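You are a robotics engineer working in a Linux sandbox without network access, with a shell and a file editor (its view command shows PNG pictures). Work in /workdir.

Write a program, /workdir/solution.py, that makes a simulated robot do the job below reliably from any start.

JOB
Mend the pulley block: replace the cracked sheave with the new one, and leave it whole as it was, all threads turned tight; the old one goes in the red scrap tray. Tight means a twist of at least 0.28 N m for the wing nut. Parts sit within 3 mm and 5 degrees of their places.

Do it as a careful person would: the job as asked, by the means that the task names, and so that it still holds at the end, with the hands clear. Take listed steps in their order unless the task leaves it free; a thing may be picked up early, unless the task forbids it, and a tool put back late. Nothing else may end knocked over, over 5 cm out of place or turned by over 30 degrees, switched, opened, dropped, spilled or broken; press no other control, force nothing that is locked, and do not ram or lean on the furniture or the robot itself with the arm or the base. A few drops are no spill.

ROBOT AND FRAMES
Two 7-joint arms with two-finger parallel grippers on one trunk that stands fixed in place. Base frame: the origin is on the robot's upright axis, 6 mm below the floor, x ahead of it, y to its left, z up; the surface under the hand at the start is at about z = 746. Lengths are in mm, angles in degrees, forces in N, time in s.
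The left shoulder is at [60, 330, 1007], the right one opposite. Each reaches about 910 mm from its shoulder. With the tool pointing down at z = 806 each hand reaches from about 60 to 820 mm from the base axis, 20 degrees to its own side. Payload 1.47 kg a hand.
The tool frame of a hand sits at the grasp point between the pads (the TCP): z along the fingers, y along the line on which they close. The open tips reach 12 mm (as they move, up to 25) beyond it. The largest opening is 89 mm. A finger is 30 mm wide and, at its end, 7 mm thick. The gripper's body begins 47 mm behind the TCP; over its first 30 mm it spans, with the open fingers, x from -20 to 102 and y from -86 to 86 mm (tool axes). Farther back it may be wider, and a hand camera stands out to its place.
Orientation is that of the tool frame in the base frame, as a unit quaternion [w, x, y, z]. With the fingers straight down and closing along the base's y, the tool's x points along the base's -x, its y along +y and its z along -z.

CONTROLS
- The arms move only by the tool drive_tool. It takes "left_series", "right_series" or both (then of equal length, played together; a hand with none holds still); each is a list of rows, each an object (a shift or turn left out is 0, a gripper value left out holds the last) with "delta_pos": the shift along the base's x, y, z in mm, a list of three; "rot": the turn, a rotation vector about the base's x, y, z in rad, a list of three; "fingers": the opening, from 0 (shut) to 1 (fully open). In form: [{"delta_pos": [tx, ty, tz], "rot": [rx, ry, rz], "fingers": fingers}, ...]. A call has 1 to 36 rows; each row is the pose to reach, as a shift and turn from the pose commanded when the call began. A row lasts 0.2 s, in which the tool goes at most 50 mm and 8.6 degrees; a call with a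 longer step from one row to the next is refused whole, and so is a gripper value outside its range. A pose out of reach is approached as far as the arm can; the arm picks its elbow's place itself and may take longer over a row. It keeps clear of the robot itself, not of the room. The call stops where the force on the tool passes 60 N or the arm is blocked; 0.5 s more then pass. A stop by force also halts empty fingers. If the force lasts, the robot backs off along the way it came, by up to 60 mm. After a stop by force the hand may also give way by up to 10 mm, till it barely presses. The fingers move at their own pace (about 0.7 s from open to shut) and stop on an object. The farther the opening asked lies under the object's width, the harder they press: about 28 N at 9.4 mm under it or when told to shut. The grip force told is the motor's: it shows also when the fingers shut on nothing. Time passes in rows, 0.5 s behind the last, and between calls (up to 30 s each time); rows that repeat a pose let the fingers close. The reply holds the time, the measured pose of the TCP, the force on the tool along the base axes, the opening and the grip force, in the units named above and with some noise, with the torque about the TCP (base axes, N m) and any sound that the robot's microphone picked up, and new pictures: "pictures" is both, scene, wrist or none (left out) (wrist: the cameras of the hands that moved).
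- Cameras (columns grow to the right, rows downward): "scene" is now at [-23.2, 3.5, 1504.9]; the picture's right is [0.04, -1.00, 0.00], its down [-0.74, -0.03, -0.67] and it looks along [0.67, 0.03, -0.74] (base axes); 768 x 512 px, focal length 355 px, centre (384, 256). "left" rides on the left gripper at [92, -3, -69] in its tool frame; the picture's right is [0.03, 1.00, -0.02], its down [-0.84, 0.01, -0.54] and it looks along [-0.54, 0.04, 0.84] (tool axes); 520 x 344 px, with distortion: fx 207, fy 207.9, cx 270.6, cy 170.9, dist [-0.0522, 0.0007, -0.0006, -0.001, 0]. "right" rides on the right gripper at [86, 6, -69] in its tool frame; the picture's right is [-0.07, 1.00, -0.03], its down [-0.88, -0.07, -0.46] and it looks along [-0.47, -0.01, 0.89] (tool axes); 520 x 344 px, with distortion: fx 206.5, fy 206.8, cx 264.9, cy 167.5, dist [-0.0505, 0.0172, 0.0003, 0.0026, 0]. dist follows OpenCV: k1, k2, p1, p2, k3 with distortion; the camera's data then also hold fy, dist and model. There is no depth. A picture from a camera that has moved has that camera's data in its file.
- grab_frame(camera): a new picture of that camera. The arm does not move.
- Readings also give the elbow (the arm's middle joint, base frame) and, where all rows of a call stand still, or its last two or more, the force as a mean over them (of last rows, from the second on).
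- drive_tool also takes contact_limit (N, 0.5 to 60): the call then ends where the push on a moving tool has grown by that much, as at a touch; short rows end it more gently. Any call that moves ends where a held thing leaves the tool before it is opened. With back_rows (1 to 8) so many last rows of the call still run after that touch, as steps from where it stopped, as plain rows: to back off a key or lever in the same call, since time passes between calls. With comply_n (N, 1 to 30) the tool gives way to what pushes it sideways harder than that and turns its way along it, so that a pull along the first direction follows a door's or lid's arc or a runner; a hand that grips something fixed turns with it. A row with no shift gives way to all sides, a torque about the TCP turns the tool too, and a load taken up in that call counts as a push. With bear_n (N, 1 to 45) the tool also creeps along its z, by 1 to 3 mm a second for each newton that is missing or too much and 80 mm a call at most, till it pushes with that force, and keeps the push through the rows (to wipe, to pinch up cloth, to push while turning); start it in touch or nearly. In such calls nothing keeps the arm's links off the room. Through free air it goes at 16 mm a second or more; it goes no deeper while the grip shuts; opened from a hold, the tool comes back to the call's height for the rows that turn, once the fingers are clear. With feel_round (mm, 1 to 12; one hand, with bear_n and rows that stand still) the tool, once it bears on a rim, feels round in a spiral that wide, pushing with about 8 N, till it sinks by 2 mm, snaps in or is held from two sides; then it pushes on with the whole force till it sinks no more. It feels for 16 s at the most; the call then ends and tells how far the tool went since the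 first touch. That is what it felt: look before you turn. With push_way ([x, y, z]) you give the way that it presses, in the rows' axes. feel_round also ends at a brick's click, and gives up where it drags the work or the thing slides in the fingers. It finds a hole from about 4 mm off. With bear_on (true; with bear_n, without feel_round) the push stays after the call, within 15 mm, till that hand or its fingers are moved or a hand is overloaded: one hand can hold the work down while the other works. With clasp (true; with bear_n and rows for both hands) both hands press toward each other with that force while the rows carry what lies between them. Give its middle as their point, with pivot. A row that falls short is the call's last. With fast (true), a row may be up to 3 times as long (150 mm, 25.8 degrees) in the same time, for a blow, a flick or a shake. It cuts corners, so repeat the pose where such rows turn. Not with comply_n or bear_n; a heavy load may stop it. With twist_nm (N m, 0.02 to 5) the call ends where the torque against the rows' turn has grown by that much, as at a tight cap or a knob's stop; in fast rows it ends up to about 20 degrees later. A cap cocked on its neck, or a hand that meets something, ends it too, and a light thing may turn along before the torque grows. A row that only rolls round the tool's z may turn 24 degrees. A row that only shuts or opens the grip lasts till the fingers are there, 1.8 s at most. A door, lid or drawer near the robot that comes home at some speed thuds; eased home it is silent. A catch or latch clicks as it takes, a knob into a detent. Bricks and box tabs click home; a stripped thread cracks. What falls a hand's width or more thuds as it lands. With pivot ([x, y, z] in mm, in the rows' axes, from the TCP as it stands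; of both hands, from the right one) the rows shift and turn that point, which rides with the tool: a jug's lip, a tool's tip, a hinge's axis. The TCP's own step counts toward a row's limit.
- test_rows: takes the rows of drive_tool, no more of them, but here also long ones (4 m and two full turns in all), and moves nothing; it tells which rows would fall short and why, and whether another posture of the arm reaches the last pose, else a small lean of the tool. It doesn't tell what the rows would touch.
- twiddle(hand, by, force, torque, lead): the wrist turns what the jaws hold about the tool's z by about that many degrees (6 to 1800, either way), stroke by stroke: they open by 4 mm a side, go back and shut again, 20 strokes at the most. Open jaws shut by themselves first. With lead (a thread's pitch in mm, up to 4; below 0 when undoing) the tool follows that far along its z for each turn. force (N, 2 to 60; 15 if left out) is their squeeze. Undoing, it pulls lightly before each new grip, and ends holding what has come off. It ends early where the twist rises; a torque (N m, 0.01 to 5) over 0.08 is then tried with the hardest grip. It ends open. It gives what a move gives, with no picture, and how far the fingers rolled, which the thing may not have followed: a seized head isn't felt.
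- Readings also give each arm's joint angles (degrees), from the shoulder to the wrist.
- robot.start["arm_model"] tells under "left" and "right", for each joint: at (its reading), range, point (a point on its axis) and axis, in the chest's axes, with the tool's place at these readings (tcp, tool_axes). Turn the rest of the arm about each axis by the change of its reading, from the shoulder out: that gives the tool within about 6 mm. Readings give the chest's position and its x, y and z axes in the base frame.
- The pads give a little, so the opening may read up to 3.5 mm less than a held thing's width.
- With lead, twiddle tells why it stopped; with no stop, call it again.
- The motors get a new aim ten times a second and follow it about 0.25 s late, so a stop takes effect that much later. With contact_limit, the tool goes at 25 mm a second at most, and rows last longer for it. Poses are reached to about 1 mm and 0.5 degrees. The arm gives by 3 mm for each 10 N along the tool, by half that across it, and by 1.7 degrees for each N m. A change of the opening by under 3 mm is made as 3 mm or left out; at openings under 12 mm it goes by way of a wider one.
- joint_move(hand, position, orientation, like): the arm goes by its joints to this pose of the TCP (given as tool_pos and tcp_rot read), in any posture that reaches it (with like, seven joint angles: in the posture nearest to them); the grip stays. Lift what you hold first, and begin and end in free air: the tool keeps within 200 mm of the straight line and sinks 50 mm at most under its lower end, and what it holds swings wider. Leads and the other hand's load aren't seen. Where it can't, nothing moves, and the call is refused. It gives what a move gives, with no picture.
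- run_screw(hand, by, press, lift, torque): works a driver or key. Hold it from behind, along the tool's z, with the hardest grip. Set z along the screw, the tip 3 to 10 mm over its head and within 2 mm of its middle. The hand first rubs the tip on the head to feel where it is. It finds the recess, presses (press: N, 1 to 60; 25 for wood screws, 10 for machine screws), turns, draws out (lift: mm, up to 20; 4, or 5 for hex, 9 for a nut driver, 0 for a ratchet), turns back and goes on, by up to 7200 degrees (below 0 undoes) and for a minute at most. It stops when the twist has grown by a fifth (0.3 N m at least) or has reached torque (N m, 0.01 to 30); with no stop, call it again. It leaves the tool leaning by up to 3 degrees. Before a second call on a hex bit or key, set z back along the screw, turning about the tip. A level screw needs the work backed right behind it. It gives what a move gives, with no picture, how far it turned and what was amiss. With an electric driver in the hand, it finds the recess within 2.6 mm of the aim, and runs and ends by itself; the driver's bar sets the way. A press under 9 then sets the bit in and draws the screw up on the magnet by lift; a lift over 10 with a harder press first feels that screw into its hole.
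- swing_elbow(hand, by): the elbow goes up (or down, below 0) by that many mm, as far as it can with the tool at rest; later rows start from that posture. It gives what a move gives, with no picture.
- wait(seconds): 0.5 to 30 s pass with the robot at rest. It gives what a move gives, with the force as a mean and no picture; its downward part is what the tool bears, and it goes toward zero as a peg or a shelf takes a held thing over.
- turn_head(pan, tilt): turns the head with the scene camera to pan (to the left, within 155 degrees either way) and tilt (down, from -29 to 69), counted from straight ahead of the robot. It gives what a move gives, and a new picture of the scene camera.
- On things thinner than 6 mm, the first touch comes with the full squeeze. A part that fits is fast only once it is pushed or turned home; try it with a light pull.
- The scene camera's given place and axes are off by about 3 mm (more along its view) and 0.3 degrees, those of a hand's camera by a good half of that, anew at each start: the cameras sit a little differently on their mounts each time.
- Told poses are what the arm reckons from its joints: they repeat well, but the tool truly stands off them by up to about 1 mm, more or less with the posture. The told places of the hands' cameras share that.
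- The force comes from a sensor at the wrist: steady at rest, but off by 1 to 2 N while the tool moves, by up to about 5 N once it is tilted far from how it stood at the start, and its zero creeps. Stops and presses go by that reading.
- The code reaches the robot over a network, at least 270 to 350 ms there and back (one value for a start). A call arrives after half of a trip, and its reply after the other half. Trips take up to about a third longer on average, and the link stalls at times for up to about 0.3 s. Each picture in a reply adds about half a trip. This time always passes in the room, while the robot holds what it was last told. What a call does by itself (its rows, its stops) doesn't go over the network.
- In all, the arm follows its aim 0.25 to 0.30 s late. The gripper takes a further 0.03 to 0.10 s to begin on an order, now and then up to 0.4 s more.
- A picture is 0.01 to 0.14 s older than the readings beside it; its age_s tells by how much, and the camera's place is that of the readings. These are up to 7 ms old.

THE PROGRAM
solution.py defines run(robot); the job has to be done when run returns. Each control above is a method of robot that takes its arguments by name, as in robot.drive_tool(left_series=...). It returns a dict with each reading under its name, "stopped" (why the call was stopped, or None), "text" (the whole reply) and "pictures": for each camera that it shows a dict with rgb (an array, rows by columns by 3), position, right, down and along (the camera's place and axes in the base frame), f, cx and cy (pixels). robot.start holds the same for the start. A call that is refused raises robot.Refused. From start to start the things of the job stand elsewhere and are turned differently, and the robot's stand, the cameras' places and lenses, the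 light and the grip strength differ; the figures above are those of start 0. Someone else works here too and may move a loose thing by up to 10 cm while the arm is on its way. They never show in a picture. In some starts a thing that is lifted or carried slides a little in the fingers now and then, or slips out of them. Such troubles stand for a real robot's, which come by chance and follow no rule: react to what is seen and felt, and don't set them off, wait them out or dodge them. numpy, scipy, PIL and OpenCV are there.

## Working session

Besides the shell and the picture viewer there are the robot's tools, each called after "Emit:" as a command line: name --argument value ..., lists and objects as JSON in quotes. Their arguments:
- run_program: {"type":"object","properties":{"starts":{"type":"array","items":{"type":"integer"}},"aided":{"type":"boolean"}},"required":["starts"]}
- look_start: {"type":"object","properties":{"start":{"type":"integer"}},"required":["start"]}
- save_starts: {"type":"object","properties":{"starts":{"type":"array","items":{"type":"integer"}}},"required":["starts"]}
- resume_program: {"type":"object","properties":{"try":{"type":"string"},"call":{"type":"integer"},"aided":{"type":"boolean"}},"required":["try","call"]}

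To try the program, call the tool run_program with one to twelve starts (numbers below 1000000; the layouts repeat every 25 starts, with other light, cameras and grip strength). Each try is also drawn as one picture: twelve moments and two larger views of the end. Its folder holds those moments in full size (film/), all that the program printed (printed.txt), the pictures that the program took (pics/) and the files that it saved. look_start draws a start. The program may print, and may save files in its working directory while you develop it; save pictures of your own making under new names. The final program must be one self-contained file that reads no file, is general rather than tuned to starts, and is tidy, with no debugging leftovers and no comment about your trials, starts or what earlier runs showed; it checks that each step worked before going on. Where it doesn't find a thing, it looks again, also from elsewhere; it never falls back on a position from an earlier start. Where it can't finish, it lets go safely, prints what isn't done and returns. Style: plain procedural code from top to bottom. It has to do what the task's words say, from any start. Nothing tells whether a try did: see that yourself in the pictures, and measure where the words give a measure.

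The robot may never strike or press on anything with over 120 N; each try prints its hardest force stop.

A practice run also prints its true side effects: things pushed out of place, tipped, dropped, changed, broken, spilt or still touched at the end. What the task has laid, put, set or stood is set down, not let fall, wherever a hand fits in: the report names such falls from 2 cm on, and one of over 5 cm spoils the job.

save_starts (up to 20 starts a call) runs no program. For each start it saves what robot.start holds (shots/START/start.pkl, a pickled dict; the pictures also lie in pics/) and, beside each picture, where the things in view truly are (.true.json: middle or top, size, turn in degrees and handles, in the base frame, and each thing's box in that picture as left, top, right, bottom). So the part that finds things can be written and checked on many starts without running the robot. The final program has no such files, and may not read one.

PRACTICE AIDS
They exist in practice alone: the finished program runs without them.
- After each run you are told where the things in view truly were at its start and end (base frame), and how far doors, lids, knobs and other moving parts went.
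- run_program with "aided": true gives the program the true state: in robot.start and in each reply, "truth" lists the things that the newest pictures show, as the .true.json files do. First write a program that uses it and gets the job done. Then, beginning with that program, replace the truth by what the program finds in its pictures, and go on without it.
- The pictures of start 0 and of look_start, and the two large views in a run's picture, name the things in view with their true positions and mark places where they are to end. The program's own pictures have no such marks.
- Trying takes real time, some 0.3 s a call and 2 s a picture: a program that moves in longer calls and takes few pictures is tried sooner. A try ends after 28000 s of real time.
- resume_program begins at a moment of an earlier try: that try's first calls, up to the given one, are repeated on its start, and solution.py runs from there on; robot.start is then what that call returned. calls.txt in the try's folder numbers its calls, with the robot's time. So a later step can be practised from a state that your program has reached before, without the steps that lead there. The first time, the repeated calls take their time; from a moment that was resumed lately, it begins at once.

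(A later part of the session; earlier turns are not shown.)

View /workdir/mine/c616.png

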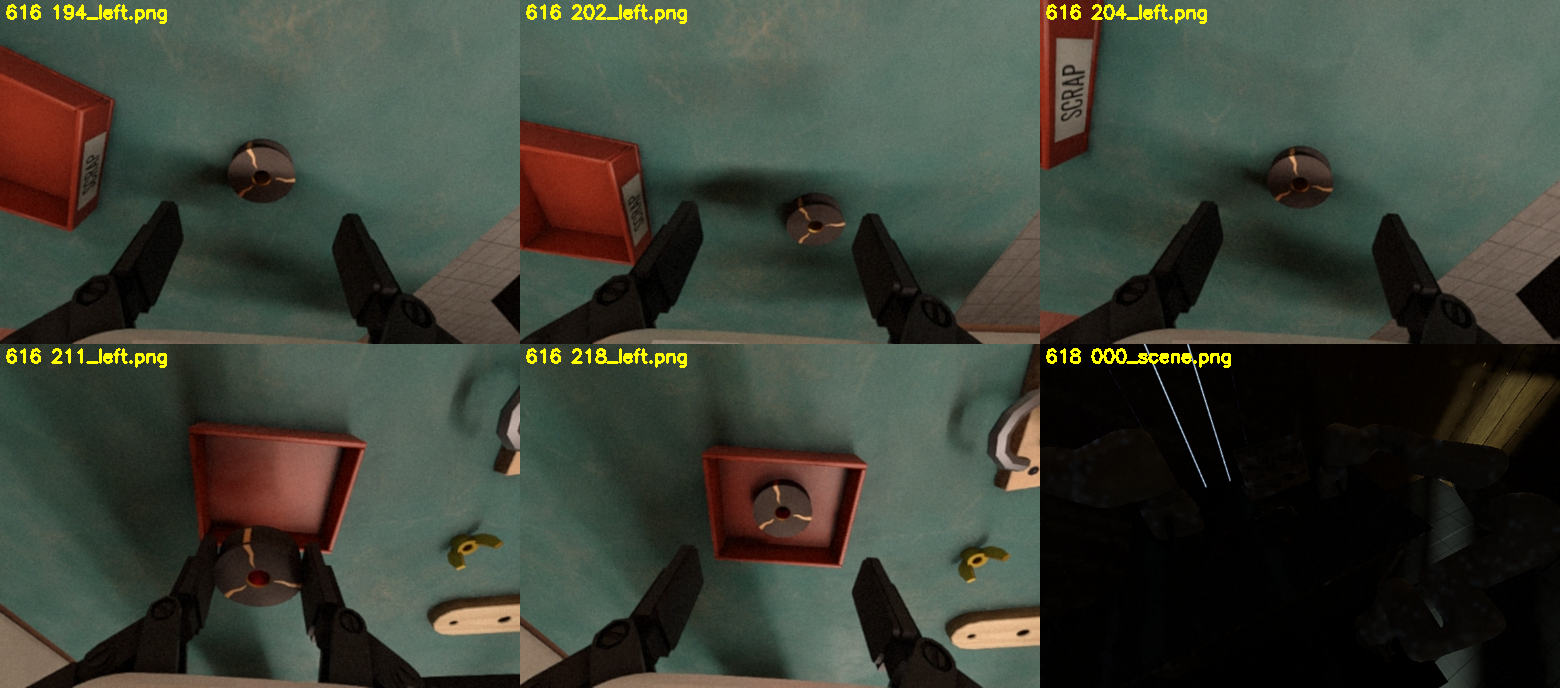

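View /workdir/runs/038_start616/film.png

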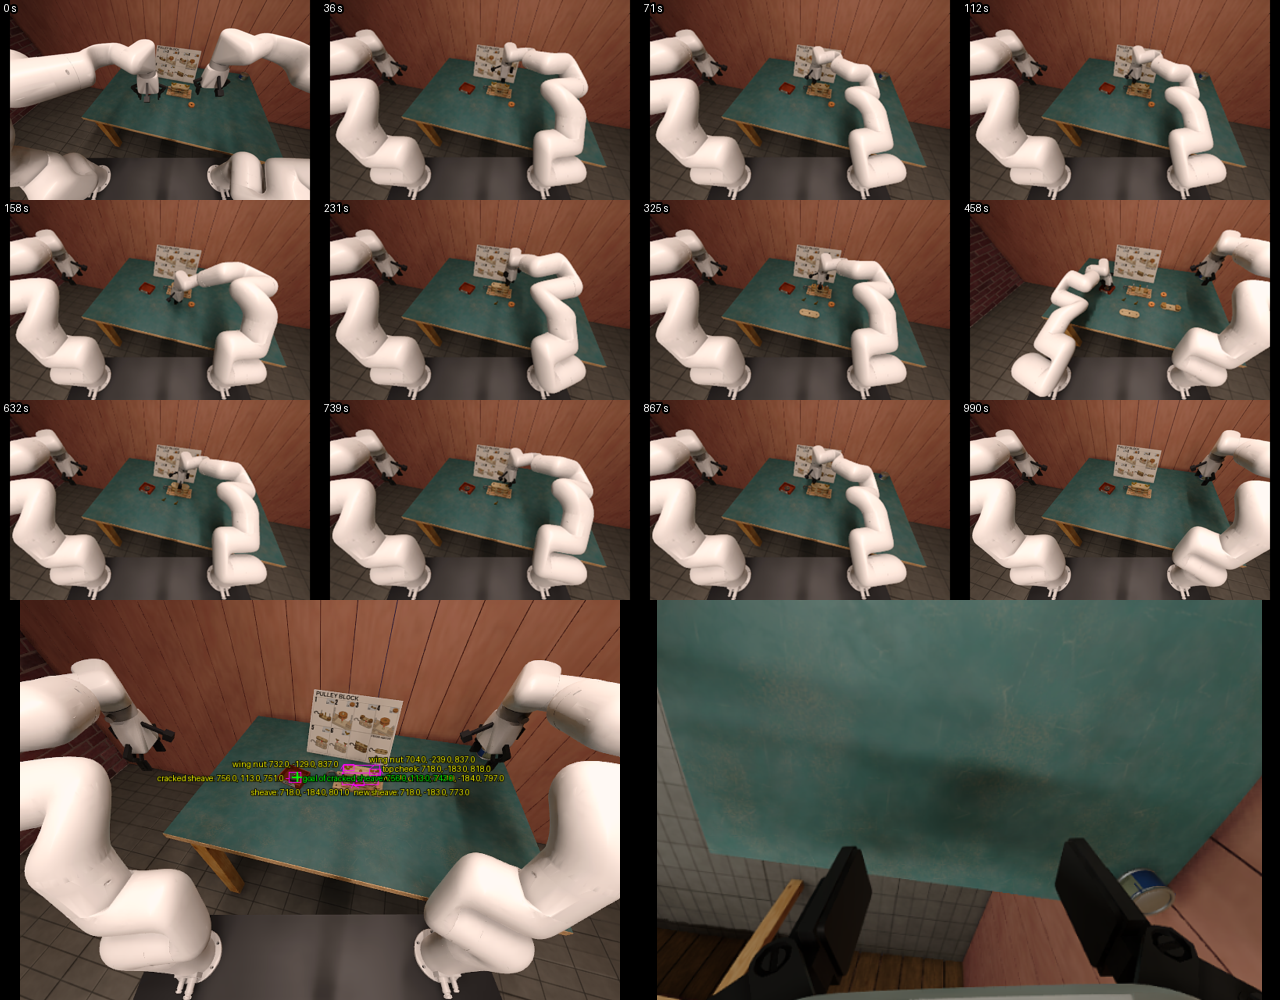

